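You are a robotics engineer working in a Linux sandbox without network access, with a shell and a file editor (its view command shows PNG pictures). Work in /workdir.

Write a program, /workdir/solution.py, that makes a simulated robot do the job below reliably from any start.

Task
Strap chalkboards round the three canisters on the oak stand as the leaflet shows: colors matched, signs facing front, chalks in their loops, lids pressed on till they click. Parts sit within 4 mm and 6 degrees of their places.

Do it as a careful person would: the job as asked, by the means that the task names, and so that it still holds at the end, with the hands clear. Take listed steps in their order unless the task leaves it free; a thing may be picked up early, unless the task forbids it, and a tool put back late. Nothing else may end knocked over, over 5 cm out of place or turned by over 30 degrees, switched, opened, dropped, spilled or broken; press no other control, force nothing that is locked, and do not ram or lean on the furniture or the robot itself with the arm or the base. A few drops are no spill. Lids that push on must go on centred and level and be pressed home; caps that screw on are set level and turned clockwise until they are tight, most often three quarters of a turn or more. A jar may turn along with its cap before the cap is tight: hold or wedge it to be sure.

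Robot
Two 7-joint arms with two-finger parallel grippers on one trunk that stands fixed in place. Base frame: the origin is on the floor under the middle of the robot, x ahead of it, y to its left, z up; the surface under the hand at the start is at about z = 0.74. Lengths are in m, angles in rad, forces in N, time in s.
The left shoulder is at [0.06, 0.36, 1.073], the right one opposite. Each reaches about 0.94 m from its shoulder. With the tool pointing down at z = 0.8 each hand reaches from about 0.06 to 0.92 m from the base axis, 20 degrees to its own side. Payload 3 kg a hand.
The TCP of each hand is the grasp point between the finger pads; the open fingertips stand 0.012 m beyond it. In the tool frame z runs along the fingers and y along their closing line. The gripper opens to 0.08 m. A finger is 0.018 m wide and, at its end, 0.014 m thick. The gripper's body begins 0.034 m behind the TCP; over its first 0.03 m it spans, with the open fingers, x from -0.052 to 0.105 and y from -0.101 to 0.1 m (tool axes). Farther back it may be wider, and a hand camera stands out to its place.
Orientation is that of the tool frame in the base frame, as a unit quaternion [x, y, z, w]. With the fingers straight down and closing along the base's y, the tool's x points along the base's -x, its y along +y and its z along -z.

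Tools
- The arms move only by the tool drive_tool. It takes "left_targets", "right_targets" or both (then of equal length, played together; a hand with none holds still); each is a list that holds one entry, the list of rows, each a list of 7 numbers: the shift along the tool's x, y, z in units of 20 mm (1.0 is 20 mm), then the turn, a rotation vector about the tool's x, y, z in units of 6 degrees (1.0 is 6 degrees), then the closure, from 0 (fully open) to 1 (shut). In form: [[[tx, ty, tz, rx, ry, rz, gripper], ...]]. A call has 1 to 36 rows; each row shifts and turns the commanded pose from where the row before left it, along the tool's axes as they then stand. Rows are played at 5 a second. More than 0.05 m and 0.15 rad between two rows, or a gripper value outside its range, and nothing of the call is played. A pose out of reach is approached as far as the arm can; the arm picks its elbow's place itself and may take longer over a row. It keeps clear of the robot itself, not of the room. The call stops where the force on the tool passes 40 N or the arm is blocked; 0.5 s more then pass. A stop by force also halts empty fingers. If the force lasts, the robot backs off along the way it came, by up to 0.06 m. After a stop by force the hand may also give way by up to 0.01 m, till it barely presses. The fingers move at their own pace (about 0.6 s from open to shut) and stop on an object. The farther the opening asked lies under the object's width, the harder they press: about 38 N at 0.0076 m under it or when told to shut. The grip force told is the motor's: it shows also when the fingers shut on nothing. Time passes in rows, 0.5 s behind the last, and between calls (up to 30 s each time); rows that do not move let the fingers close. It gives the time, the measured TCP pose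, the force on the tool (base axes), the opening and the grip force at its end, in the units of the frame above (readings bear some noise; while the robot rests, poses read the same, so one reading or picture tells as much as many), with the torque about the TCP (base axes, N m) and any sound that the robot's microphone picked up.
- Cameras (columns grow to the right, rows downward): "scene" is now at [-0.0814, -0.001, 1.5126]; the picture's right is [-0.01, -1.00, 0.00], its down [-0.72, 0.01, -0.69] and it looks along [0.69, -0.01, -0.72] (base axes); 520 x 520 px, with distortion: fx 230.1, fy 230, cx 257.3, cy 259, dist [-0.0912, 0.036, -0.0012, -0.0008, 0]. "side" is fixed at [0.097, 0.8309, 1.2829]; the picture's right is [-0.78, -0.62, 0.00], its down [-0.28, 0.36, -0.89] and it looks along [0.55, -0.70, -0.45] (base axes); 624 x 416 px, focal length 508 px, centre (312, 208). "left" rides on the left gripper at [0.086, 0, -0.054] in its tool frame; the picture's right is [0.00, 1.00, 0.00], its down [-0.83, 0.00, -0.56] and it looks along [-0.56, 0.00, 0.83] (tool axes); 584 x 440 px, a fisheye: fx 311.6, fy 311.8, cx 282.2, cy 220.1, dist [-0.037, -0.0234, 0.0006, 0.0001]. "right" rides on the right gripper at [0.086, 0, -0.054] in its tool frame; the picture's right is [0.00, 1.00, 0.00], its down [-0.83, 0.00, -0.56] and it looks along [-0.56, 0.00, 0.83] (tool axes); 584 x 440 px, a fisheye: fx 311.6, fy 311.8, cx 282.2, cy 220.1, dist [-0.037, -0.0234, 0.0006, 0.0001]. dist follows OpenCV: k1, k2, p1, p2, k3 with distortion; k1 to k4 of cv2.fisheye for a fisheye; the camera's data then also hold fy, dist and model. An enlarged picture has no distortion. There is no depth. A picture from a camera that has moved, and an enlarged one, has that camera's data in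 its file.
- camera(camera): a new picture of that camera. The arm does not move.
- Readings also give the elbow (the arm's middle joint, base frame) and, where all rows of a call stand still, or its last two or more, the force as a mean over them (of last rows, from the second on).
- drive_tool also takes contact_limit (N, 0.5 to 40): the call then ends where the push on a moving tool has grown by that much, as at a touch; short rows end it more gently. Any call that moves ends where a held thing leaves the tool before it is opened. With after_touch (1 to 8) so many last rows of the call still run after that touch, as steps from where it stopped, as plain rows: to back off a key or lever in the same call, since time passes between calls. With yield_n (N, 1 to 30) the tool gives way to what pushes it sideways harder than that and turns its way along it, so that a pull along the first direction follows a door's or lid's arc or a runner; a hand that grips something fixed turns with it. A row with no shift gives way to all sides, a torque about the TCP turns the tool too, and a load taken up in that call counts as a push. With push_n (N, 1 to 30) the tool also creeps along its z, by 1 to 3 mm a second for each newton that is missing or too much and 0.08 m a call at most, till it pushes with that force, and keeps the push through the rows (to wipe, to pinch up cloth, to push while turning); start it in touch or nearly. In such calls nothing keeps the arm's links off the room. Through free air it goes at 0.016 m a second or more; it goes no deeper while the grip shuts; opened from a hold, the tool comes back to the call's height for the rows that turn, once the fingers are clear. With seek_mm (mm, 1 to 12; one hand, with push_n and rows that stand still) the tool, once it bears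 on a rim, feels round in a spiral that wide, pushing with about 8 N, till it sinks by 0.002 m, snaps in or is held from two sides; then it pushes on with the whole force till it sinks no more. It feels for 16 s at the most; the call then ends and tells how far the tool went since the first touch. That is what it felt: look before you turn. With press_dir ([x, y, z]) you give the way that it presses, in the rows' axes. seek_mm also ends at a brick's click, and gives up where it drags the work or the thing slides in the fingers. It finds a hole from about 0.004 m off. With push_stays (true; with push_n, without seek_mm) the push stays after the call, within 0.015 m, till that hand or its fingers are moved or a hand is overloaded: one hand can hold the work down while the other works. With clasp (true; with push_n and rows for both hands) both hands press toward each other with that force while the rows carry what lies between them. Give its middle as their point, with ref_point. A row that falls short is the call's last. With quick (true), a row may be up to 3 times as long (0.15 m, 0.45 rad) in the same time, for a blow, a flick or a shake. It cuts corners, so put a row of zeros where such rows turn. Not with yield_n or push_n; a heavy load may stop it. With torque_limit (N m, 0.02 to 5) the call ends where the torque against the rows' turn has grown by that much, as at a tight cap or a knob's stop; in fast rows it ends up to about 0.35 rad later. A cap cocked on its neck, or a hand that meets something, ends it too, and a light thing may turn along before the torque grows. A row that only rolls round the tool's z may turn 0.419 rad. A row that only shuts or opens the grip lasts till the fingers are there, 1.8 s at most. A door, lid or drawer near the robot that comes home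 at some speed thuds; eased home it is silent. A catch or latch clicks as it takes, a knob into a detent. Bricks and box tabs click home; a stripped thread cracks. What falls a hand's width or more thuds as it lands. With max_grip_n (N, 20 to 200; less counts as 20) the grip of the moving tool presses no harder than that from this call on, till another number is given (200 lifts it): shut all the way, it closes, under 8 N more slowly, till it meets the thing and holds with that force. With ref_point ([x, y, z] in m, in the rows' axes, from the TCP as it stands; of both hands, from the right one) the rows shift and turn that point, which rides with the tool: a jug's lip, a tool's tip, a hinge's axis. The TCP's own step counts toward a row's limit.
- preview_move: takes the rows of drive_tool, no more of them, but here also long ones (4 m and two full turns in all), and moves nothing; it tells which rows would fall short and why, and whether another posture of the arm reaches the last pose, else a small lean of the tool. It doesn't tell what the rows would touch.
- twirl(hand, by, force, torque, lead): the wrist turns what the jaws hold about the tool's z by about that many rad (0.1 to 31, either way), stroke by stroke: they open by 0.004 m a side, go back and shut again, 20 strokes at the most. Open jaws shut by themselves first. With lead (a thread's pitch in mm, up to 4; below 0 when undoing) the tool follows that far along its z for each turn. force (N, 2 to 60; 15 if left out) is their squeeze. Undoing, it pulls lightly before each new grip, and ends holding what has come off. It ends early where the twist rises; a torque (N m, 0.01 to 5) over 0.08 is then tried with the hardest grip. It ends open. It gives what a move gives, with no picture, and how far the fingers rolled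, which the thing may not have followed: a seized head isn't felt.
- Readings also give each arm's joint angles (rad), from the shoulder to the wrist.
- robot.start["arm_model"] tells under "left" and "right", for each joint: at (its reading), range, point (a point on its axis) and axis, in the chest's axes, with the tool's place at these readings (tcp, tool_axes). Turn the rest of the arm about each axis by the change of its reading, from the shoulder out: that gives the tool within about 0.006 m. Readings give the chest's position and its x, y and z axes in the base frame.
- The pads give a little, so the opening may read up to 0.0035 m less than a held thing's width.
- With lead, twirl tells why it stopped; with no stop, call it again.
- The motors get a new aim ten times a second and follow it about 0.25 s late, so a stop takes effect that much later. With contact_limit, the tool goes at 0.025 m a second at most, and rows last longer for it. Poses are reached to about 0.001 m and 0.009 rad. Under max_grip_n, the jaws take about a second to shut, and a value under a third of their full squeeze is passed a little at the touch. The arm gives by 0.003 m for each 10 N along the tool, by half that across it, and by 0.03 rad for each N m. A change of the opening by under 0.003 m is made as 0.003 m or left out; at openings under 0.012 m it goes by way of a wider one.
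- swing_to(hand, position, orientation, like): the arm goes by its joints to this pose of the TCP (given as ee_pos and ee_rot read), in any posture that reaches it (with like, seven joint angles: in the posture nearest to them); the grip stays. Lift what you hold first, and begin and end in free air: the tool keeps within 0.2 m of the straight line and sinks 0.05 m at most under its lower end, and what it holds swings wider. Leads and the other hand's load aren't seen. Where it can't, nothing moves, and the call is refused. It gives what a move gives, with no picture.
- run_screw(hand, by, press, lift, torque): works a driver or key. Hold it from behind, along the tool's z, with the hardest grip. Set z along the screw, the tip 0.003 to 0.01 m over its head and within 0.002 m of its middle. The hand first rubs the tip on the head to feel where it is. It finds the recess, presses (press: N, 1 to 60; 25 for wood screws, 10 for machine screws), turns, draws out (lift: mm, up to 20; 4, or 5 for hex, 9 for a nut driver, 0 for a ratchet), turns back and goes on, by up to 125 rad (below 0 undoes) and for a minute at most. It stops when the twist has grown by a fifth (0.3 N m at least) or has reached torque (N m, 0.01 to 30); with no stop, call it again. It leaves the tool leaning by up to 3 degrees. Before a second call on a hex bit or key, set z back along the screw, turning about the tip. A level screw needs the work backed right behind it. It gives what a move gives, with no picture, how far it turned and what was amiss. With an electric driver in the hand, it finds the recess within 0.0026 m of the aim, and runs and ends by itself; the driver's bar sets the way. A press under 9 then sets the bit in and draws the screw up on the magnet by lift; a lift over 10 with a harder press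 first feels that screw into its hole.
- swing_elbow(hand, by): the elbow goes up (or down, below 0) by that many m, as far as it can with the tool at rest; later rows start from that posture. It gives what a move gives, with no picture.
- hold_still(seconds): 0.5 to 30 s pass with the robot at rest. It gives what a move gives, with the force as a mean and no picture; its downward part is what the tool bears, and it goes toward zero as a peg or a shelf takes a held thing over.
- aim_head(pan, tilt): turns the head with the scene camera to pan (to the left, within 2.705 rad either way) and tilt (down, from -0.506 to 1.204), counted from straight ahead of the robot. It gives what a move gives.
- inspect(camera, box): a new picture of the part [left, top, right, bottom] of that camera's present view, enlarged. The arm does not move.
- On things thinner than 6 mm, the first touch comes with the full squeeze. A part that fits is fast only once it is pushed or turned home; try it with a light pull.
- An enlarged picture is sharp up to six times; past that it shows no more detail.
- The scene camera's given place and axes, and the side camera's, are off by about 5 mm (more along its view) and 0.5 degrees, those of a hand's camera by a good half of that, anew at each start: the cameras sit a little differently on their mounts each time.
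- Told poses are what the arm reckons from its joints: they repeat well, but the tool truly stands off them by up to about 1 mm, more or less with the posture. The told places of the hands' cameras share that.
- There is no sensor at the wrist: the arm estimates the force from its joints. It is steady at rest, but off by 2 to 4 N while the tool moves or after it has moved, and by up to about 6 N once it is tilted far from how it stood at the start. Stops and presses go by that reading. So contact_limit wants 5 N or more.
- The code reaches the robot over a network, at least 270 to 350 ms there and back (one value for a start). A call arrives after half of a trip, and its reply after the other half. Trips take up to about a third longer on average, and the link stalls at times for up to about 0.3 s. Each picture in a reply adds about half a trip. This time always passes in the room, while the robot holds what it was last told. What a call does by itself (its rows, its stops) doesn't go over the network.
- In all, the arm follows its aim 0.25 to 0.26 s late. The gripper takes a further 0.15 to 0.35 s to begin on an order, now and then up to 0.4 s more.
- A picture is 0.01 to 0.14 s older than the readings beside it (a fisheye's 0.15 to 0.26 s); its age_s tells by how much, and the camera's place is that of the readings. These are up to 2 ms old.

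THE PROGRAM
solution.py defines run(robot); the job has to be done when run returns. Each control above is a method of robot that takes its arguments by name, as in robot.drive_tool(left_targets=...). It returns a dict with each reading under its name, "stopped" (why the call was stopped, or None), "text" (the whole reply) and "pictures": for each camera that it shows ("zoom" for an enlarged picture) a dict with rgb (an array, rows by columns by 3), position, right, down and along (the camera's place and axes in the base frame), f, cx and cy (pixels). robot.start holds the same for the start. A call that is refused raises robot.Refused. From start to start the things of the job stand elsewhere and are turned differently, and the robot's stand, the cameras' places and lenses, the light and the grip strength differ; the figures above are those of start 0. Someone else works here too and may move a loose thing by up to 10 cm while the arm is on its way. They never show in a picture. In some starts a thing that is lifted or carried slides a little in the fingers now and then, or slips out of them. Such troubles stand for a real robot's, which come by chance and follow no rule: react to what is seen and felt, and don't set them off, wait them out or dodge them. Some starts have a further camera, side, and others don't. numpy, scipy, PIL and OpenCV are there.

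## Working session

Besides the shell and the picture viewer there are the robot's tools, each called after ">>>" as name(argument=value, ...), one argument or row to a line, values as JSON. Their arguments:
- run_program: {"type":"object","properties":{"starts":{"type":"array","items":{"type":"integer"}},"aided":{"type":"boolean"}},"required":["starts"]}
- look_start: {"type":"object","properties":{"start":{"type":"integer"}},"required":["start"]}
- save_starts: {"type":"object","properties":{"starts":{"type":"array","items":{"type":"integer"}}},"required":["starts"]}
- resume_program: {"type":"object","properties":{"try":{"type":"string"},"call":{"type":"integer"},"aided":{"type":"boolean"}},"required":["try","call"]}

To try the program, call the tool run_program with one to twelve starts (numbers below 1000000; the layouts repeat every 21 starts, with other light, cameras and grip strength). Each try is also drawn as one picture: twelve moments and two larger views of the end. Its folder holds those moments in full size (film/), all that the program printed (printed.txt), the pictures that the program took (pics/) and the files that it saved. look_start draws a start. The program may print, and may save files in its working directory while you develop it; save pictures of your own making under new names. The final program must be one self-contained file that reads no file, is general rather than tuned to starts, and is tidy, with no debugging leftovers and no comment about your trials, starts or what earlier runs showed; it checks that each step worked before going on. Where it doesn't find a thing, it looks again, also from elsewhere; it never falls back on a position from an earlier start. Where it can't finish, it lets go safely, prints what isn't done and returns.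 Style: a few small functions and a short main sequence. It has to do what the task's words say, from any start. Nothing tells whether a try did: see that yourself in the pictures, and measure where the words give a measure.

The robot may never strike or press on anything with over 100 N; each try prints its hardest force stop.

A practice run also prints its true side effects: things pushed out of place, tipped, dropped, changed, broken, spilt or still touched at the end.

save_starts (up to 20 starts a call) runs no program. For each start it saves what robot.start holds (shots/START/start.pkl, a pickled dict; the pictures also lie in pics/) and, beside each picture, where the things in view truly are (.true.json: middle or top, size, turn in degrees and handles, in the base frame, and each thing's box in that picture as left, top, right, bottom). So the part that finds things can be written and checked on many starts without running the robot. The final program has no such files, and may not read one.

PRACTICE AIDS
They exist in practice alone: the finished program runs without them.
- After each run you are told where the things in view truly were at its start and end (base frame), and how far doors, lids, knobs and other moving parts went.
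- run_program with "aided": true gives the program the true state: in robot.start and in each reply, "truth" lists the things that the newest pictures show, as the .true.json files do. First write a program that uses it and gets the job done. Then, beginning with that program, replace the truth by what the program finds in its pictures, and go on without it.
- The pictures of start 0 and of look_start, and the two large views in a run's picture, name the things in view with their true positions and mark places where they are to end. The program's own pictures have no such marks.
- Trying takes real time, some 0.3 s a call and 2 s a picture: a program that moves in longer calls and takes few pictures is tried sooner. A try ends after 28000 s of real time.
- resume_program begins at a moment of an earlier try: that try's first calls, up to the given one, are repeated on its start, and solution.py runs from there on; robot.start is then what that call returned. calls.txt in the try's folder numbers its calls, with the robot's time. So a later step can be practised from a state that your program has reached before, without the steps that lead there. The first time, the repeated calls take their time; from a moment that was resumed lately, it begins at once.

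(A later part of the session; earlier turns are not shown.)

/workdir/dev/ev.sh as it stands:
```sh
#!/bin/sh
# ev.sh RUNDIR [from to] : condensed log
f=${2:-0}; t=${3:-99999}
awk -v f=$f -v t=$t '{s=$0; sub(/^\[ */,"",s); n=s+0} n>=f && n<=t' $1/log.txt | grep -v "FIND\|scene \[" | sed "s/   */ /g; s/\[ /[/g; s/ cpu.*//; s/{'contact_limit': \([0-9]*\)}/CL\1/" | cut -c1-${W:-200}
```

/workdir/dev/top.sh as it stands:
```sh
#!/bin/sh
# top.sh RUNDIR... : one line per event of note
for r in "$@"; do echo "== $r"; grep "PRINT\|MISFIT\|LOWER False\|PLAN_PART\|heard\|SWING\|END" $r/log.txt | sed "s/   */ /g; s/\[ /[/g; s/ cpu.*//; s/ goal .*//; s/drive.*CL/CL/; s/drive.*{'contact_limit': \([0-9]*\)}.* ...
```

```bash
cd /workdir; cp solution.py dev/solution_run011_debug.py; dev/top.sh runs/011_start3 runs/011_start12 | grep -v "SWING\| cost" | sed 's/MISFIT //'; W=170 dev/ev.sh runs/011_start3 158 170 | cut -c1-170 | grep -v "drive [lr] 1 ";  W=170 dev/ev.sh runs/011_start3 372 398 | grep -v "drive [lr] 1 "; grep -B3 "40  *$\|limit at 40" runs/011_start12/log.txt | cut -c1-190
```

```text
== runs/011_start3
[59 149.9] canister (green) 1.11 [-0.77 1.13 0.32 0.52 -0.02 0. ]
[80 188.1] canister (pink) 0.94 [-0.44 0.27 0.86 0.08 0.13 -0. ]
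[103 231.3] canister (blue) 1.12 [0.08 -0.4 1.06 -0.03 -0.05 -0. ]
[122 273.5] strap (green) 0.98 [-0.8 0.63 0.43 0.43 0.41 -0.4 ]
[146 322.2] strap (pink) 0.79 [0.22 0.8 -0.08 0.09 -0.02 -0.17]
[163 357.5] PRINT Setback: the right arm was stopped: stopped in row 5 (right hand): the held thing left the tool; the commanded p
[181 400.4] strap (blue) 1.91 [0.71 -1.76 -0.1 -0.25 0.29 -0.3 ]
[207 449.4] chalkboard (green) 2.30 [2.05 0.18 0.97 2.58 0.18 0.95]
[228 495.6] LOWER False off [0.2 0.37 12.38]
[233 502.8] LOWER False off [-0.41 0.18 12.58]
[241 513.2] LOWER False off [0.3 0.32 12.77]
[250 529.4] chalkboard (pink) 2.41 [-1.97 0.95 -1.17 3.01 0.13 0.02]
[275 576.6] chalkboard (blue) 2.10 [0.16 -0.56 -0.28 0.95 -0.18 3. ]
[294 619.3] CL27 heard: snap']
[297 623.3] lid (green) 1.21 [-0.02 0.61 -1.03 -0.03 -0.52 -0. ]
[318 665.9] CL27 heard: snap']
[321 669.9] lid (pink) 0.69 [0.04 0.21 -0.64 -0.08 -0.28 -0. ]
[341 711.5] CL21 heard: snap']
[344 715.5] lid (blue) 1.20 [0.93 0.86 0.24 0.45 -0.03 0. ]
[368 762.4] chalk (green) 1.57 [-0.86 0.12 1.11 0.23 -0.46 -0. ]
[389 800.8] PRINT Setback: the chalk (pink) is not where it was set down
[397 824.8] PRINT Setback: the chalk (pink) is not where it was seen
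[405 847.9] PRINT Setback: the chalk (pink) is not where it was seen
[423 881.1] chalk (blue) 1.23 [0.64 0.15 0.39 0.35 0.98 -0. ]
[424 886.6] PRINT Not done: chalk (pink)
[424 886.6] END
== runs/011_start12
[61 155.6] canister (green) 0.36 [-0.11 0.3 0.1 0.5 -0.12 0. ]
[83 198.1] canister (pink) 0.46 [-0.36 -0.06 0.1 0.23 -0.02 0. ]
[107 245.7] canister (blue) 1.29 [-0.85 0.28 0.8 0.3 -0.2 0. ]
[129 293.9] strap (green) 0.88 [-0.17 0.86 0.19 0.31 0.17 0.31]
[149 339.2] strap (pink) 0.73 [-0.47 -0.4 0.49 0.31 0.59 -0.19]
[167 379.9] strap (blue) 1.00 [0.48 0.78 0.59 0.37 0.57 -0.27]
[190 424.7] chalkboard (green) 0.75 [0.63 0.23 -0.36 0.7 0.12 -0.14]
[214 472.6] chalkboard (pink) 1.94 [-0.1 1.1 -0.48 2.72 -0.51 0.19]
[237 518.8] chalkboard (blue) 0.98 [0.12 0.73 -0.49 1.34 -0.38 0.22]
[259 563.2] CL21 heard: snap']
[262 567.4] lid (green) 1.00 [0.37 0.78 -0.66 0.16 -0.68 -0. ]
[283 611.9] CL27 heard: snap']
[286 616.2] lid (pink) 0.61 [0.37 0.29 -0.48 -0.04 -0.48 -0. ]
[304 658.7] CL21 heard: snap']
[307 662.6] lid (blue) 0.38 [0.13 0.1 -0.36 0.26 -0.14 0. ]
[331 711.4] chalk (green) 1.59 [-1.02 -0.3 0.98 0.39 -0.22 0. ]
[350 749.9] chalk (pink) 1.19 [0.69 0.63 0.36 -0.06 0.43 0. ]
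[370 787.3] chalk (blue) 2.12 [1.23 -1.26 0.99 -0.03 0.32 0. ]
[371 792.8] PRINT The set is complete.
[371 792.8] END
[158 347.8] drive r 6 [776.4 -282.3 754.6] F [-1.6 0.7 1.6] gap 34.1 CL7 
[159 350.0] drive r 5 [776.4 -282.3 754.8] F [-1.7 0.8 1.7] gap 22.1 
[160 351.8] drive r 5 [776. -282.4 799.4] F [-0.8 -0.8 -1.5] gap 22.1 
[161 353.5] drive r 15 [748.7 -282.7 868.2] F [-0.7 -1.1 -1.3] gap 0.0 [0.3 0.6 -0.2 1.8 0.2 0.6 -3. ] STOP row 5 (right hand): the held thing left the tool; the commande
[162 355.7] drive r 5 [748.6 -282.8 868.1] F [-0.7 -0.9 0.2] gap 33.9 
[163 357.5] drive r 5 [748.1 -282.9 923. ] F [-0.5 -0.8 0. ] gap 33.9 
[163 357.5] PRINT Setback: the right arm was stopped: stopped in row 5 (right hand): the held thing left the tool; the commanded pose is now the measured one
[164 363.9] drive r 28 [299.3 -699.7 1097.6] F [1.4 1.3 0.2] gap 33.9 [-0.3 -0.5 -0.6 2.4 -0.3 1.2 -0.7] 
[167 363.9] SURVEY sts:735,-14,-98 stb:753,-312,-56 chg:565,-84,-79 chp:526,123,-79 chb:545,19,-79 lig:800,398,24 lip:538,405,33 lib:675,388,27 chg:500,-314,-28 chp:522,-
[167 363.9] PLAN_PART strap (blue) cost 8.1 right (22.3, 0) on canister (blue) goal [714.72 -128.45 802.65 0.01 -0.36 -97.63]
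[168 376.5] drive r 20 [709.2 -339.6 814.7] F [-0.2 -1. 0.1] gap 33.9 [0.2 0.7 -0.2 1.8 0.2 0.7 -0.7] 
[169 376.5] fit#313 strap (blue) right [169] share 0.87 moved [0.04 -0.06 0.05 -0.23 -0.12 0.01] at [752.81 -311.65 740.16 -0.27 -0.07 -56.39]
[372 768.3] SURVEY sts:735,-14,-98 chp:500,-314,-28 chb:511,-276,-25
[372 768.3] PLAN_PART chalk (pink) cost 0.0 right (10, 0) on strap (pink) goal [724.34 -66.34 804.96 -0.8 0.04 66.91]
[373 775.7] drive r 17 [499.4 -313.6 861.4] F [0. -1.4 1. ] gap 22.1 [0.3 0.1 -0.2 2.6 0. 0.5 -0.7] 
[374 775.7] fit#514 chalk (pink) right [374] share 1.00 moved [0.51 0.06 -0.01 -0.28 0.04 0. ] at [499.83 -313.73 745.02 -0.37 0.18 46.56]
[376 779.2] drive r 6 [499.4 -313.1 801.8] F [0.4 0.5 0.5] gap 22.1 CL7 
[377 781.2] drive r 5 [499.4 -313.1 801.9] F [0.8 0.3 0.5] gap 9.1 
[378 783.0] drive r 5 [498.9 -313.5 846. ] F [-1.5 -1.2 -0.9] gap 9.1 
[379 787.5] drive r 18 [724. -65.3 900.2] F [-0.2 -0.9 1.7] gap 9.1 [0.4 0.7 -0. 1.4 0. 1. -0.7] 
[380 787.5] fit#515 chalk (pink) right [380] share 0.76 moved [-0.31 0.93 -0.28 -0.38 -1.27 -0. ] at [723.98 -64.03 843.69 0.04 -0.87 66.91]
[380 787.5] fit#516 chalk (pink) right [380] share 0.74 moved [0.41 0.94 -0.67 -0.35 -1.83 0. ] at [723.92 -64.18 844.1 0.35 -1.38 66.91]
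[381 787.5] fit#517 strap (pink) right [381] share 0.76 moved [-0.89 1.46 0. -0.22 -0.14 -0.22] at [733.33 -13.62 802.43 -0.43 -0.75 -98.31]
[382 790.5] drive r 4 [725.6 -66.2 881.9] F [-0.6 -1. 0.9] gap 9.1 CL7 
[386 796.8] drive r 11 [728. -65.1 861.7] F [-2.2 -1.8 0.7] gap 9.1 CL6 STOP row 11 (right hand): the force on the tool changed by as much as 
[386 796.8] LOWER True off [1.75 0.58 0.09]
[387 799.0] drive r 5 [727.1 -65.6 861.7] F [-1.1 -2.1 0.2] gap 22.1 
[388 800.8] drive r 5 [727. -65.7 916.6] F [0.8 -0.4 -0.5] gap 22.1 
[389 800.8] fit#518 chalk (pink) right [389] share 0.49 moved [-1.07 -0.4 -0.35 0.07 -0.8 -0. ] at [727.35 -66.17 804.85 -0.16 -0.32 67.01]
[389 800.8] PRINT Setback: the chalk (pink) is not where it was set down
[390 806.7] drive r 23 [297.3 -698.5 1099.2] F [-0.4 -0.3 -0.2] gap 22.1 [-0.2 -0.5 -0.6 2.4 -0.3 1.2 -0.7] 
[393 806.7] SURVEY sts:735,-14,-98 chp:727,-67,67 chb:510,-275,-25
[393 806.7] PLAN_PART chalk (pink) cost 0.0 right (10, 0) on strap (pink) goal [725.72 -65.63 805.09 -0.75 0.31 66.68]
[394 820.5] drive r 23 [726.6 -66.2 922. ] F [0. -1.7 1.7] gap 22.1 [0.4 0.7 -0. 1.4 0. 1. -0.8] 
[395 820.5] fit#522 chalk (pink) right [395] share 0.50 moved [-0.56 0.18 -0.2 0.1 -0.41 0. ] at [726.67 -67.07 804.99 -0.35 0.03 67. ]
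[396 822.8] drive r 5 [727.1 -66.2 921.7] F [-0.5 -2.2 0.6] gap 22.1 
[397 824.8] drive r 5 [727.1 -67. 976.6] F [-1.3 0.4 -1. ] gap 22.1 
[397 824.8] PRINT Setback: the chalk (pink) is not where it was seen
[398 830.0] drive r 22 [299.7 -700.5 1098.3] F [0. -1.3 -1.2] gap 22.1 [-0.2 -0.5 -0.6 2.4 -0.3 1.2 -0.7] 
[117  268.9]    drive r 1 [ 611.1 -338.9  779.4] F [-0.9 -0.4 -0.5] gap 34.3    
[118  270.0]    drive r 1 [ 610.1 -337.8  779.7] F [-0.5 -0.8 -0.4] gap 34.3    
[119  272.2]    drive r 6 [ 610.  -338.4  752.4] F [-1.6 -0.8 -0.7] gap 34.3  {'contact_limit': 7}  
[120  273.6]    drive r 5 [ 610.  -338.5  752.7] F [-1.1  0.5  0.9] gap 22.1   STOP row 2 (right hand): the force on the tool passed its limit at 40 
```

```bash
cd /workdir && wc -l src/* && ls dev runs
```

```text
  259 src/1_model.py
  184 src/2_vision.py
  114 src/3_arm.py
  117 src/4_plan.py
  173 src/5_find.py
  189 src/6_job.py
 1036 total
dev:
ba.py
ba1.py
ba2.py
ba3.py
ba4.py
ba5.py
build.sh
col.py
debug.py
dimmodels.py
dims.py
e1.py
e2.py
e3.py
e4.py
ev.sh
layouts.py
leaf.py
lib.py
mk.sh
mounts.pkl
off.py
plantest.py
sheet.py
show.py
solution_run011_debug.py
sub.py
top.sh

runs:
002_start0
003_start0
004_start17
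005_start0
006_start12
006_start6
007_start6
008_start12
008_start3
009_start12
009_start3
010_start12
010_start3
011_start12
011_start3
```

```bash
cd /workdir && cat src/1_model.py src/2_vision.py
```

```text
"""Puts the canister set together as its leaflet shows.

Lengths are in mm, angles in degrees, and poses are 4x4 matrices. Every part is
modelled by boxes and cylinders; the same models serve to find the parts in
pictures, to measure them in the hand and to keep the hands off them. A part's
own frame has z up, -y toward the front of the finished set and x to its right.
"""
import re
from collections import namedtuple
from itertools import islice, product

import cv2
import numpy as np
from scipy.spatial.transform import Rotation

GREEN, PINK, BLUE, WOOD, LEATHER, BRASS, YELLOW, BLACK, PALE, OTHER = range(10)
COLOUR_NAMES = {GREEN: "green", PINK: "pink", BLUE: "blue"}


# ---------------------------------------------------------------- poses

def shift(x=0.0, y=0.0, z=0.0):
    pose = np.eye(4)
    pose[:3, 3] = x, y, z
    return pose


def turn(x=0.0, y=0.0, z=0.0):
    pose = np.eye(4)
    pose[:3, :3] = Rotation.from_rotvec([x, y, z], degrees=True).as_matrix()
    return pose


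def from_step(step):
    return shift(*step[:3]) @ turn(*step[3:])


def to_step(pose):
    """A pose as six numbers: its shift and its rotation vector."""
    return np.r_[pose[:3, 3], Rotation.from_matrix(pose[:3, :3]).as_rotvec(degrees=True)]


def carry(pose, points):
    return points @ pose[:3, :3].T + pose[:3, 3]


def unit(vectors):
    return vectors / (np.linalg.norm(vectors, axis=-1, keepdims=True) + 1e-12)


def bearing(vector):
    return np.degrees(np.arctan2(vector[1], vector[0]))


def distance(a, b):
    return np.linalg.norm(a[:3, 3] - b[:3, 3])


inverse = np.linalg.inv


# ---------------------------------------------------------------- solids

Solid = namedtuple("Solid", "low high colour axis hole")


def box(x, y, z, colour=OTHER, hole=False):
    low, high = np.sort([x, y, z]).T.astype(float)
    return Solid(low, high, colour, None, hole)


def cylinder(radius, z, colour=OTHER, x=0, y=0, hole=False):
    return box((x - radius, x + radius), (y - radius, y + radius), z, colour, hole)._replace(axis=2)


def crossing(solid, origin, rays):
    """How far along each ray it enters and leaves a solid, and the axes of those faces."""
    a, b = (solid.low - origin) / rays, (solid.high - origin) / rays
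    near, far = np.minimum(a, b), np.maximum(a, b)
    if solid.axis is not None:
        across = [0, 3 - solid.axis]
        start, way = (origin - (solid.low + solid.high) / 2)[..., across], rays[:, across]
        radius, square = (solid.high[0] - solid.low[0]) / 2, (way * way).sum(1)
        middle = -(start * way).sum(1) / square
        half = middle ** 2 - ((start * start).sum(-1) - radius ** 2) / square
        half = np.where(half > 0, np.sqrt(np.abs(half)), -1e6)
        near[:, across], far[:, across] = (middle - half)[:, None], (middle + half)[:, None]
    return near.max(1), far.min(1), near.argmax(1), far.argmin(1)


def cast(solids, origin, rays):
    """The depth, colour and face axis of what each ray meets first."""
    rays = np.where(np.abs(rays) < 1e-7, 1e-7, rays)
    holes = [(s.colour, *crossing(s, origin, rays)) for s in solids if s.hole]
    depth, colours, faces = np.full(len(rays), np.inf), np.full(len(rays), OTHER), np.zeros(len(rays), int)
    for solid in (s for s in solids if not s.hole):
        enter, leave, face, _ = crossing(solid, origin, rays)
        colour = solid.colour
        for lining, start, end, _, wall in holes:
            within = (start - 1e-6 <= enter) & (enter < end)
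            enter, face = np.where(within, end, enter), np.where(within, wall, face)
            colour = np.where(within, lining, colour)
        hit = (enter < leave - 1e-6) & (leave > 0) & (enter < depth)
        depth, colours, faces = np.where(hit, enter, depth), np.where(hit, colour, colours), np.where(hit, face, faces)
    return depth, colours, faces


def contours(solid, eye, spacing):
    """Points and tangents along a solid's edges and along its silhouette."""
    middle, half = (solid.low + solid.high) / 2, (solid.high - solid.low) / 2
    axes, lines = np.eye(3), []
    if solid.axis is None:
        for a, b, c, i, j in [(a, (a + 1) % 3, (a + 2) % 3, i, j) for a, i, j in product(range(3), (-1, 1), (-1, 1))]:
            lines.append((middle + i * half[b] * axes[b] + j * half[c] * axes[c], a))
    else:
        axis, radius = axes[solid.axis], half[0]
        toward = (eye - middle) * (1 - axis)
        u, v = unit(toward), unit(np.cross(axis, toward))
        angles = np.linspace(0, 2 * np.pi, int(6.3 * radius / spacing) + 6, endpoint=False)[:, None]
        ring, tangents = np.cos(angles) * u + np.sin(angles) * v, np.cos(angles) * v - np.sin(angles) * u
        for end in (-1, 1):
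            yield middle + end * half * axis + radius * ring, tangents
        cosine = radius / max(np.linalg.norm(toward), radius)
        lines = [(middle + radius * (cosine * u + side * np.sqrt(1 - cosine ** 2) * v), solid.axis) for side in (-1, 1)]
    for centre, a in lines:
        count = int(2 * half[a] / spacing + 0.6)
        along = np.linspace(-half[a], half[a], 2 * count + 1)[1::2, None]
        yield centre + along * axes[a], np.tile(axes[a], (count, 1))


def visible_edges(solids, eye, pixel, spacing, support=()):
    """The edge points seen from the eye, the directions across them and the colours on their two sides."""
    points, tangents = map(np.concatenate, zip(*(c for s in solids for c in contours(s, eye, spacing))))
    sight = points - eye
    across = unit(np.cross(sight, tangents))
    offsets = np.array([-0.01, 0.01, -1.5 * pixel, 1.5 * pixel])[:, None, None]
    rays = unit(sight + offsets * across).reshape(-1, 3)
    depth, colour, face = (a.reshape(4, -1) for a in cast([*solids, *support], eye, rays))
    behind = depth[:2] - np.linalg.norm(sight, axis=1)
    seam = (colour[0] == colour[1]) & (face[0] == face[1]) & (behind.max(0) < 1.2)
    keep = (np.abs(behind.min(0)) < 1.2) & ~seam & (colour[:2] == colour[2:]).all(0)
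    return points[keep], across[keep], colour[:2, keep].T


# ---------------------------------------------------------------- the parts

POCKETS = {GREEN: -116, PINK: 0, BLUE: 116}
BOARD_SCALES = {GREEN: 1.0, BLUE: 1.04, PINK: 1.076}


def stand_solids(_):
    return [box((-186, 186), (-60, 60), (0, 18), WOOD), box((-186, 186), (52.3, 60), (18, 35.5), WOOD),
            *(cylinder(41.4, (10, 18), WOOD, x, -4, hole=True) for x in POCKETS.values())]


def canister_solids(colour):
    return [cylinder(39.95, (0.7, 86.5), colour), cylinder(44, (51, 51.4), colour), cylinder(39.7, (86.5, 89.5), BLACK),
            cylinder(37.1, (87.9, 89.5), BLACK, hole=True), cylinder(37.1, (3.3, 87.9), PALE, hole=True)]


def strap_solids(_):
    return [cylinder(44.2, (1.1, 18), LEATHER), cylinder(8.4, (0.4, 18), LEATHER, 52.6),
            box((-11.05, 11.05), (-52.6, -42.8), (0.2, 18.1), BRASS),
            cylinder(41, (0, 18), LEATHER, hole=True), cylinder(6.4, (2, 18), LEATHER, 52.6, hole=True),
            box((-8.3, 8.3), (-49.9, -46.05), (0, 18.1), BRASS, hole=True)]


def board_solids(colour):
    """The plate and the painted border are squares with round shoulders; the clip is on the back."""
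    solids = [box((-6.5, 6.5), (1.8, 7.6), (0, 2.9), PALE), box((-6.5, 6.5), (6.5, 7.6), (-16.5, 0), PALE)]
    layers = [(29.4, 19.95, 11.8, (-1.8, 1.8), BLACK), (26.4, 16.5, 11.8, (-1.82, -1.8), colour),
              (23.3, 16.4, 8.9, (-1.84, -1.82), BLACK)]
    for *sizes, y, paint in layers:
        side, corner, radius = np.multiply(sizes, BOARD_SCALES[colour])
        solids += [box((-x, x), y, (-z, z), paint) for x, z in ((side, corner), (corner, side))]
        for x, z in product((-corner, corner), repeat=2):
            solids.append(box((x - radius, x + radius), y, (z - radius, z + radius), paint)._replace(axis=1))
    return solids


def lid_solids(colour):
    return [cylinder(35, (0, 7.1), WOOD), cylinder(40.4, (7.1, 14.3), WOOD), cylinder(11.9, (17, 35), colour)]


def chalk_solids(_):
    return [cylinder(5, (0, 61.4), YELLOW)]


def finger_solids(gap, travel=0):
    """The fingers at this gap, with the room that they sweep as it grows by travel."""
    inner, outer = gap / 2, (gap + travel) / 2
    return [solid for side in (-1, 1) for solid in (
        box((-9, 9), (side * inner, side * (outer + 13)), (-8, 10.5)),
        box((-10, 10), (side * (inner + 2), side * (outer + 24)), (-34, -8)))]


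PALM = [box((-22, 22), (-101, 101), (-60, -35)), box((-33, 33), (-101, 101), (-110, -60))]
CAMERA_BAR = box((-52, 105), (-22, 22), (-80, -36))
RACK = [box((-58, 58), (2.5, 4.5), (-60, -1)), box((-58, 58), (-32, 38), (-60, -40))]
HOLDER = [box((-24, 24), (-24, 24), (-5, 20))]
DOWN = turn(y=180)

Grasp = namedtuple("Grasp", "cost pose width")


def pinches(point, width, headings, cost=0, back=(0, 0), leans=(0, 10, 18, 26, 34, 42)):
    """Grasps from above at a point of a part. A hand that leans about its closing line reaches farther;
    it then holds a little higher and farther back, to keep the fingers' corners clear."""
    return [Grasp(cost + (lean / 15) ** 2, shift(*np.add(point, min(abs(lean) / 7, 4) * np.array([*back, 0.75])))
                  @ turn(z=heading) @ DOWN @ turn(y=lean), width)
            for heading in headings for lean in sorted({*leans, *np.negative(leans)})]


def strap_grasps():
    """By the buckle or the loop, best with the camera over the ring; by the band only to move it on the table."""
    by_band = [grasp._replace(pose=turn(z=spot) @ grasp.pose) for spot in (30, 60, 90, 120, 150, 225, -30, -60)
               for grasp in pinches((0, 42.6, 13), 3.3, (0, 180), 4, leans=(0, 18, 32))]
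    return [*pinches((0, -53, 13), 22.3, [-90], 0, (0, -1)), *pinches((0, -53, 13), 22.3, [90], 8, (0, -1)),
            *pinches((54.5, 0, 13), 16.8, [0], 1.5, (1, 0)), *pinches((54.5, 0, 13), 16.8, [180], 9, (1, 0)), *by_band]


# core, size: height and radius of the patch with the part's telling colour. grain: the step of a search.
# turns: the ways it may face, as seen from the camera; a round part has only one. entry: how deep it slides
# into its place. hover: where it is held, off that place, to be measured. height, support: how high over the
# table and on what it waits.
Kind = namedtuple("Kind", "name solids colour core size grain turns grasps entry hover height support", defaults=(0, ()))
STAND = Kind("stand", stand_solids, WOOD, 18, 50, 12, range(0, 360, 5),
             pinches((0, 56, 31), 8, (0, 180), leans=(0, 12)), 0, (0, 0, 25))
CANISTER = Kind("canister", canister_solids, None, 50, 55, 4, [0], pinches((0, 38.5, 82), 3, (0, 180)), 8, (0, 0, 30))
STRAP = Kind("strap", strap_solids, LEATHER, 9, 55, 4, range(0, 360, 10), strap_grasps(), 38, (0, 0, 58))
BOARD = Kind("chalkboard", board_solids, None, 0, 32, 3, range(-140, -39, 10), pinches((0, 0, 32), 3.6, (0, 180)),
             16, (0, -7, 44), 60, RACK)
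LID = Kind("lid", lid_solids, None, 27, 10, 4, [0], pinches((0, 0, 30), 24, [0]), 7, (25, 0, 35))
CHALK = Kind("chalk", chalk_solids, YELLOW, 45, 8, 2, [0], pinches((0, 0, 57), 10, [0]), 16, (0, 0, 38), 5, HOLDER)


class Part:
    """A part of the set; its place is the pose seat in the frame of its host."""

    def __init__(self, kind, colour=None, host=None, seat=None):
        self.kind, self.host, self.seat = kind, host, seat
        self.solids = kind.solids(colour)
        self.colour = colour if kind.colour is None else kind.colour
        self.name = f"{kind.name} ({COLOUR_NAMES[colour]})" if host else kind.name
        self.round = len(kind.turns) == 1
        self.pose, self.taken_from, self.placed = None, None, False
        corners = np.array([corner for solid in self.solids for corner in solid[:2]])
        self.middle, self.radius = (corners.min(0) + corners.max(0)) / 2, np.sort(np.ptp(corners, axis=0))[1:].mean() * 0.6


def canister_set():
    """All parts, in the order of the leaflet."""
    stand = Part(STAND)
    canisters = {c: Part(CANISTER, c, stand, shift(x, -4, 10)) for c, x in POCKETS.items()}
    straps = {c: Part(STRAP, c, canisters[c], shift(z=52)) for c in POCKETS}
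    return [stand, *canisters.values(), *straps.values(),
            *(Part(BOARD, c, straps[c], shift(0, -55.2, 18.3)) for c in POCKETS),
            *(Part(LID, c, canisters[c], shift(z=83)) for c in POCKETS),
            *(Part(CHALK, c, straps[c], shift(52.6, 0, 2)) for c in POCKETS)]


# ---------------------------------------------------------------- pictures

# Hue, saturation and brightness of each colour, with the table top taken as white.
COLOUR_RANGES = {GREEN: (100, 175, 0.2, 2, 0.08, 9), PINK: (-40, 4, 0.22, 2, 0.15, 9), BLUE: (190, 245, 0.25, 2, 0.08, 9),
                 WOOD: (27, 43, 0.28, 0.72, 0.2, 9), LEATHER: (6, 28, 0.3, 2, 0.05, 0.9), BRASS: (33, 56, 0.58, 2, 0.1, 9),
                 YELLOW: (45, 72, 0.2, 0.58, 0.4, 9), BLACK: (-99, 400, -1, 0.5, -1, 0.4), PALE: (-99, 400, -1, 0.2, 0.3, 9)}


def colour_maps(rgb):
    """For each colour, how well every pixel matches it, from 0 to 1."""
    pixels = rgb[::6, ::6].reshape(-1, 3)
    greyness = pixels.min(1) / (pixels.max(1) + 20)
    pale = pixels[greyness >= np.quantile(greyness, 0.75)]
    channels = cv2.split(cv2.cvtColor(rgb / np.median(pale, 0), cv2.COLOR_RGB2HSV))
    channels[0][channels[0] > 290] -= 360
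    maps = np.ones((OTHER + 1, *rgb.shape[:2]), np.float32)
    for colour, limits in COLOUR_RANGES.items():
        for channel, low, high, soft in zip(channels, limits[::2], limits[1::2], (6, 0.12, 0.12)):
            maps[colour] *= np.clip(np.minimum(channel - low, high - channel) / soft + 0.5, 0, 1)
    maps[OTHER] = 0
    return maps


def camera_pose(picture):
    pose = shift(*np.multiply(picture["position"], 1000))
    pose[:3, :3] = Rotation.from_matrix(np.c_[picture["right"], picture["down"], picture["along"]]).as_matrix()
    return pose


class View:
    """An enlarged picture, which has no distortion, the camera that took it and the solids in front of it."""

    def __init__(self, picture, camera, foreground=()):
        self.told, self.camera, self.foreground = camera_pose(picture), camera, list(foreground)
        self.focal, self.centre = picture["f"], np.array([picture["cx"], picture["cy"]])
        self.image = cv2.GaussianBlur(picture["rgb"].astype(np.float32), (0, 0), 1.0)
        self.colours = colour_maps(self.image)

    @property
    def pose(self):
        return self.told @ self.camera.mount

    def project(self, points):
        seen = carry(inverse(self.pose), points)
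        return self.centre + self.focal * seen[..., :2] / np.maximum(seen[..., 2:], 1)

    def shows(self, points):
        pixels = self.project(points)
        return ((pixels > 4) & (pixels < np.subtract(self.image.shape[1::-1], 5))).all(-1)

    def pixel_size(self, point):
        return max(carry(inverse(self.pose), point)[2], 30) / self.focal

    def read(self, maps, colours, pixels):
        """The values of the given colours' maps at these pixels, 0 outside the picture."""
        x, y = np.moveaxis(np.rint(pixels).astype(int), -1, 0)
        column, row = np.clip(x, 0, maps.shape[2] - 1), np.clip(y, 0, maps.shape[1] - 1)
        return maps[colours, row, column] * ((x == column) & (y == row))


Edges = namedtuple("Edges", "points across colours")
BEST_VIEW = 1 / 0.05 ** 2  # the most weight that one picture gets, since the models are not exact


def hidden(points, eye, scene):
    """Which of the points the scene, a list of (solids, pose), hides from the eye."""
    blocked = np.zeros(len(points), bool)
    for solids, pose in scene:
        origin = carry(inverse(pose), eye)
        sight = carry(inverse(pose), points) - origin
        blocked |= cast(solids, origin, unit(sight))[0] < np.linalg.norm(sight, axis=1) - 2
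    return blocked


def predict_edges(part, view, scene):
    """The part's edges that the view should show, in the part's frame."""
    eye, pixel = view.pose[:3, 3], view.pixel_size(part.pose[:3, 3])
    points, across, colours = visible_edges(part.solids, carry(inverse(part.pose), eye), pixel, max(0.7, 3 * pixel))
    sides = carry(part.pose, np.concatenate([points - 3 * pixel * across, points + 3 * pixel * across]))
    keep = (view.shows(sides) & ~hidden(sides, eye, scene)).reshape(2, -1).all(0)
    return Edges(points[keep], across[keep], colours[keep])


def measure_edges(view, points, across, colours, reach):
    """Looks across each edge: how many pixels off the picture has it, how sharp it is and how well its colours fit."""
    pixels = view.project(points)
    normals = view.project(points + across * carry(inverse(view.pose), points)[:, 2:] / view.focal) - pixels
    steps = np.arange(-reach - 2, reach + 2.1, 0.5)
    path = (pixels[:, None] + steps[:, None] * normals[:, None]).astype(np.float32)
    profile = cv2.remap(view.image, path[..., 0], path[..., 1], cv2.INTER_CUBIC, borderMode=cv2.BORDER_REPLICATE)
    slope = np.linalg.norm(profile[:, 2:] - profile[:, :-2], axis=2)[:, 2:-2]
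    before, here, after = slope[:, :-2], slope[:, 1:-1], slope[:, 2:]
    first, second = (view.read(view.colours, colours[:, [side]], path) for side in (0, 1))
    first, second = (np.where(colours[:, [side]] == OTHER, 1 - other, own)
                     for side, own, other in ((0, first, second), (1, second, first)))
    match = np.sqrt((0.1 + first[:, :-8]) * (0.1 + second[:, 8:])) / 1.1
    merit = np.sqrt(here) * match * np.exp(-(steps[4:-4] / reach) ** 2) * ((here >= before) & (here >= after))
    best = np.arange(len(points)), merit.argmax(1)
    bend = np.minimum(before[best] - 2 * here[best] + after[best], -1e-6)
    offset = steps[4:-4][best[1]] + np.clip(0.25 * (before[best] - after[best]) / bend, -0.25, 0.25)
    return offset, np.clip((here[best] - 1.5) / 8, 0, 1) * (merit[best] > 0), match[best]


def leverage(frame, points, across):
    """How far edges move across themselves for each unit of a step made in this frame."""
    points, across = carry(inverse(frame), points), across @ frame[:3, :3]
    return np.c_[across, np.radians(np.cross(points, across))]


def fit(sightings, frame, slack, mount_slack=(0,) * 6, reach=8, by_colour=False):
    """Moves the parts, as one body, until their edges lie on those in the pictures.

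    sightings lists (part, view, scene). slack holds the likely errors of the parts' pose in the given frame,
    mount_slack those of the camera on its mount. Gives the share of the expected edges that the pictures confirm;
    by_colour makes the edges of the part's telling colour count as much as all the others.
    """
    stiffness, moved = 1 / np.maximum(np.r_[slack, mount_slack], 1e-4) ** 2, np.zeros(12)
    for index, span in enumerate((reach, reach, (reach + 3) // 2, 4, 3, 3)):
        if index % 3 == 0:
            predicted = [predict_edges(*sighting) for sighting in sightings]
        measured = []
        for (part, view, _), edges in zip(sightings, predicted):
            if len(edges.points) < 8:
                continue
            points, across = carry(part.pose, edges.points), edges.across @ part.pose[:3, :3].T
            offset, sharpness, match = measure_edges(view, points, across, edges.colours, span)
            scale = view.focal / carry(inverse(view.pose), points)[:, 2]
            rows = scale[:, None] * np.c_[leverage(frame, points, across), -leverage(view.pose, points, across)]
            weights = sharpness * np.sqrt(match) / 6
            found = (np.abs(offset) < np.maximum(0.45 * scale, 1.5)) & (sharpness > 0.1)
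            measured.append((rows, offset, weights / max(weights @ scale ** 2 / BEST_VIEW, 1), found, match, edges.colours))
        if not measured:
            return 0.0
        rows, errors, weights, found, match, colours = map(np.concatenate, zip(*measured))
        step = np.zeros(12)
        for tolerance in np.maximum(span * np.array([0.5, 0.3, 0.2, 0.2]), 0.7):
            weighted = rows.T * weights / (1 + ((errors - rows @ step) / tolerance) ** 2)
            step = np.linalg.solve(weighted @ rows + np.diag(stiffness), weighted @ errors - stiffness * moved)
        moved += step
        for part in {sighting[0] for sighting in sightings}:
            part.pose = frame @ from_step(step[:6]) @ inverse(frame) @ part.pose
        camera = sightings[0][1].camera
        camera.mount = camera.mount @ from_step(step[6:])
    outline = colours[:, 0] != colours[:, 1]
    share = (found * np.where(match > 0.5, 1, 0.5))[outline].sum() / max(outline.sum(), 30)
    telling = outline & (colours == part.colour).any(1)
    return np.sqrt(share * (found & (match > 0.5))[telling].sum() / max(telling.sum(), 1)) if by_colour else share


def search(part, view, level, low, high):
    """Scores every place and turn of the part within a rectangle by the colours along its edges; gives the best few."""
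    kind, eye = part.kind, view.pose[:3, 3]
    spots = np.stack(np.meshgrid(*(np.arange(a, b, kind.grain) for a, b in zip(low, high)), level), -1).reshape(-1, 3)
    spots = spots[view.shows(spots)]
    if not len(spots):
        return []
    pixel = view.pixel_size(spots.mean(0))
    patch = cv2.blur(view.colours[part.colour], (int(2 * kind.size / pixel) + 1,) * 2)[None]
    spots = spots[view.read(patch, 0, view.project(spots + [0, 0, kind.core])) > 0.06]
    if not len(spots):
        return []
    maps = np.array([cv2.blur(m, (int(kind.grain / pixel) | 1,) * 2) for m in view.colours])
    away = unit((spots - eye) * [1, 1, 0])
    axes = np.stack([away, np.cross([0, 0, 1], away), np.tile([0, 0, 1], (len(spots), 1))], 1)
    typical_eye = np.median(np.einsum("sij,sj->si", axes, eye - spots), 0)
    scores = []
    for angle in kind.turns:
        points, across, colours = visible_edges(part.solids, carry(turn(z=-angle), typical_eye), 0.1, kind.grain, kind.support)
        use = np.flatnonzero(colours[:, 0] != colours[:, 1])
        use = use[::len(use) // 120 + 1]
        a, b = (view.project(spots[:, None] + carry(turn(z=angle), (points + side * kind.grain / 2 * across)[use]) @ axes)
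                for side in (-1, 1))
        contrast = [view.read(maps, colours[use, 0], a) - view.read(maps, colours[use, 0], b),
                    view.read(maps, colours[use, 1], b) - view.read(maps, colours[use, 1], a)]
        painted = set(colours[use].ravel()) - {OTHER}
        scores.append(np.mean([np.hstack(contrast)[:, colours[use].T.ravel() == c].mean(1) for c in painted], 0))
    angles, scores, best = np.take(kind.turns, np.argmax(scores, 0)), np.max(scores, 0), []
    while len(best) < 4 and scores.max() > 0.08:
        i = scores.argmax()
        best.append((scores[i], shift(*spots[i]) @ turn(z=bearing(away[i]) + angles[i])))
        scores[np.linalg.norm(spots - spots[i], axis=1) < 25] = 0
    return best
```

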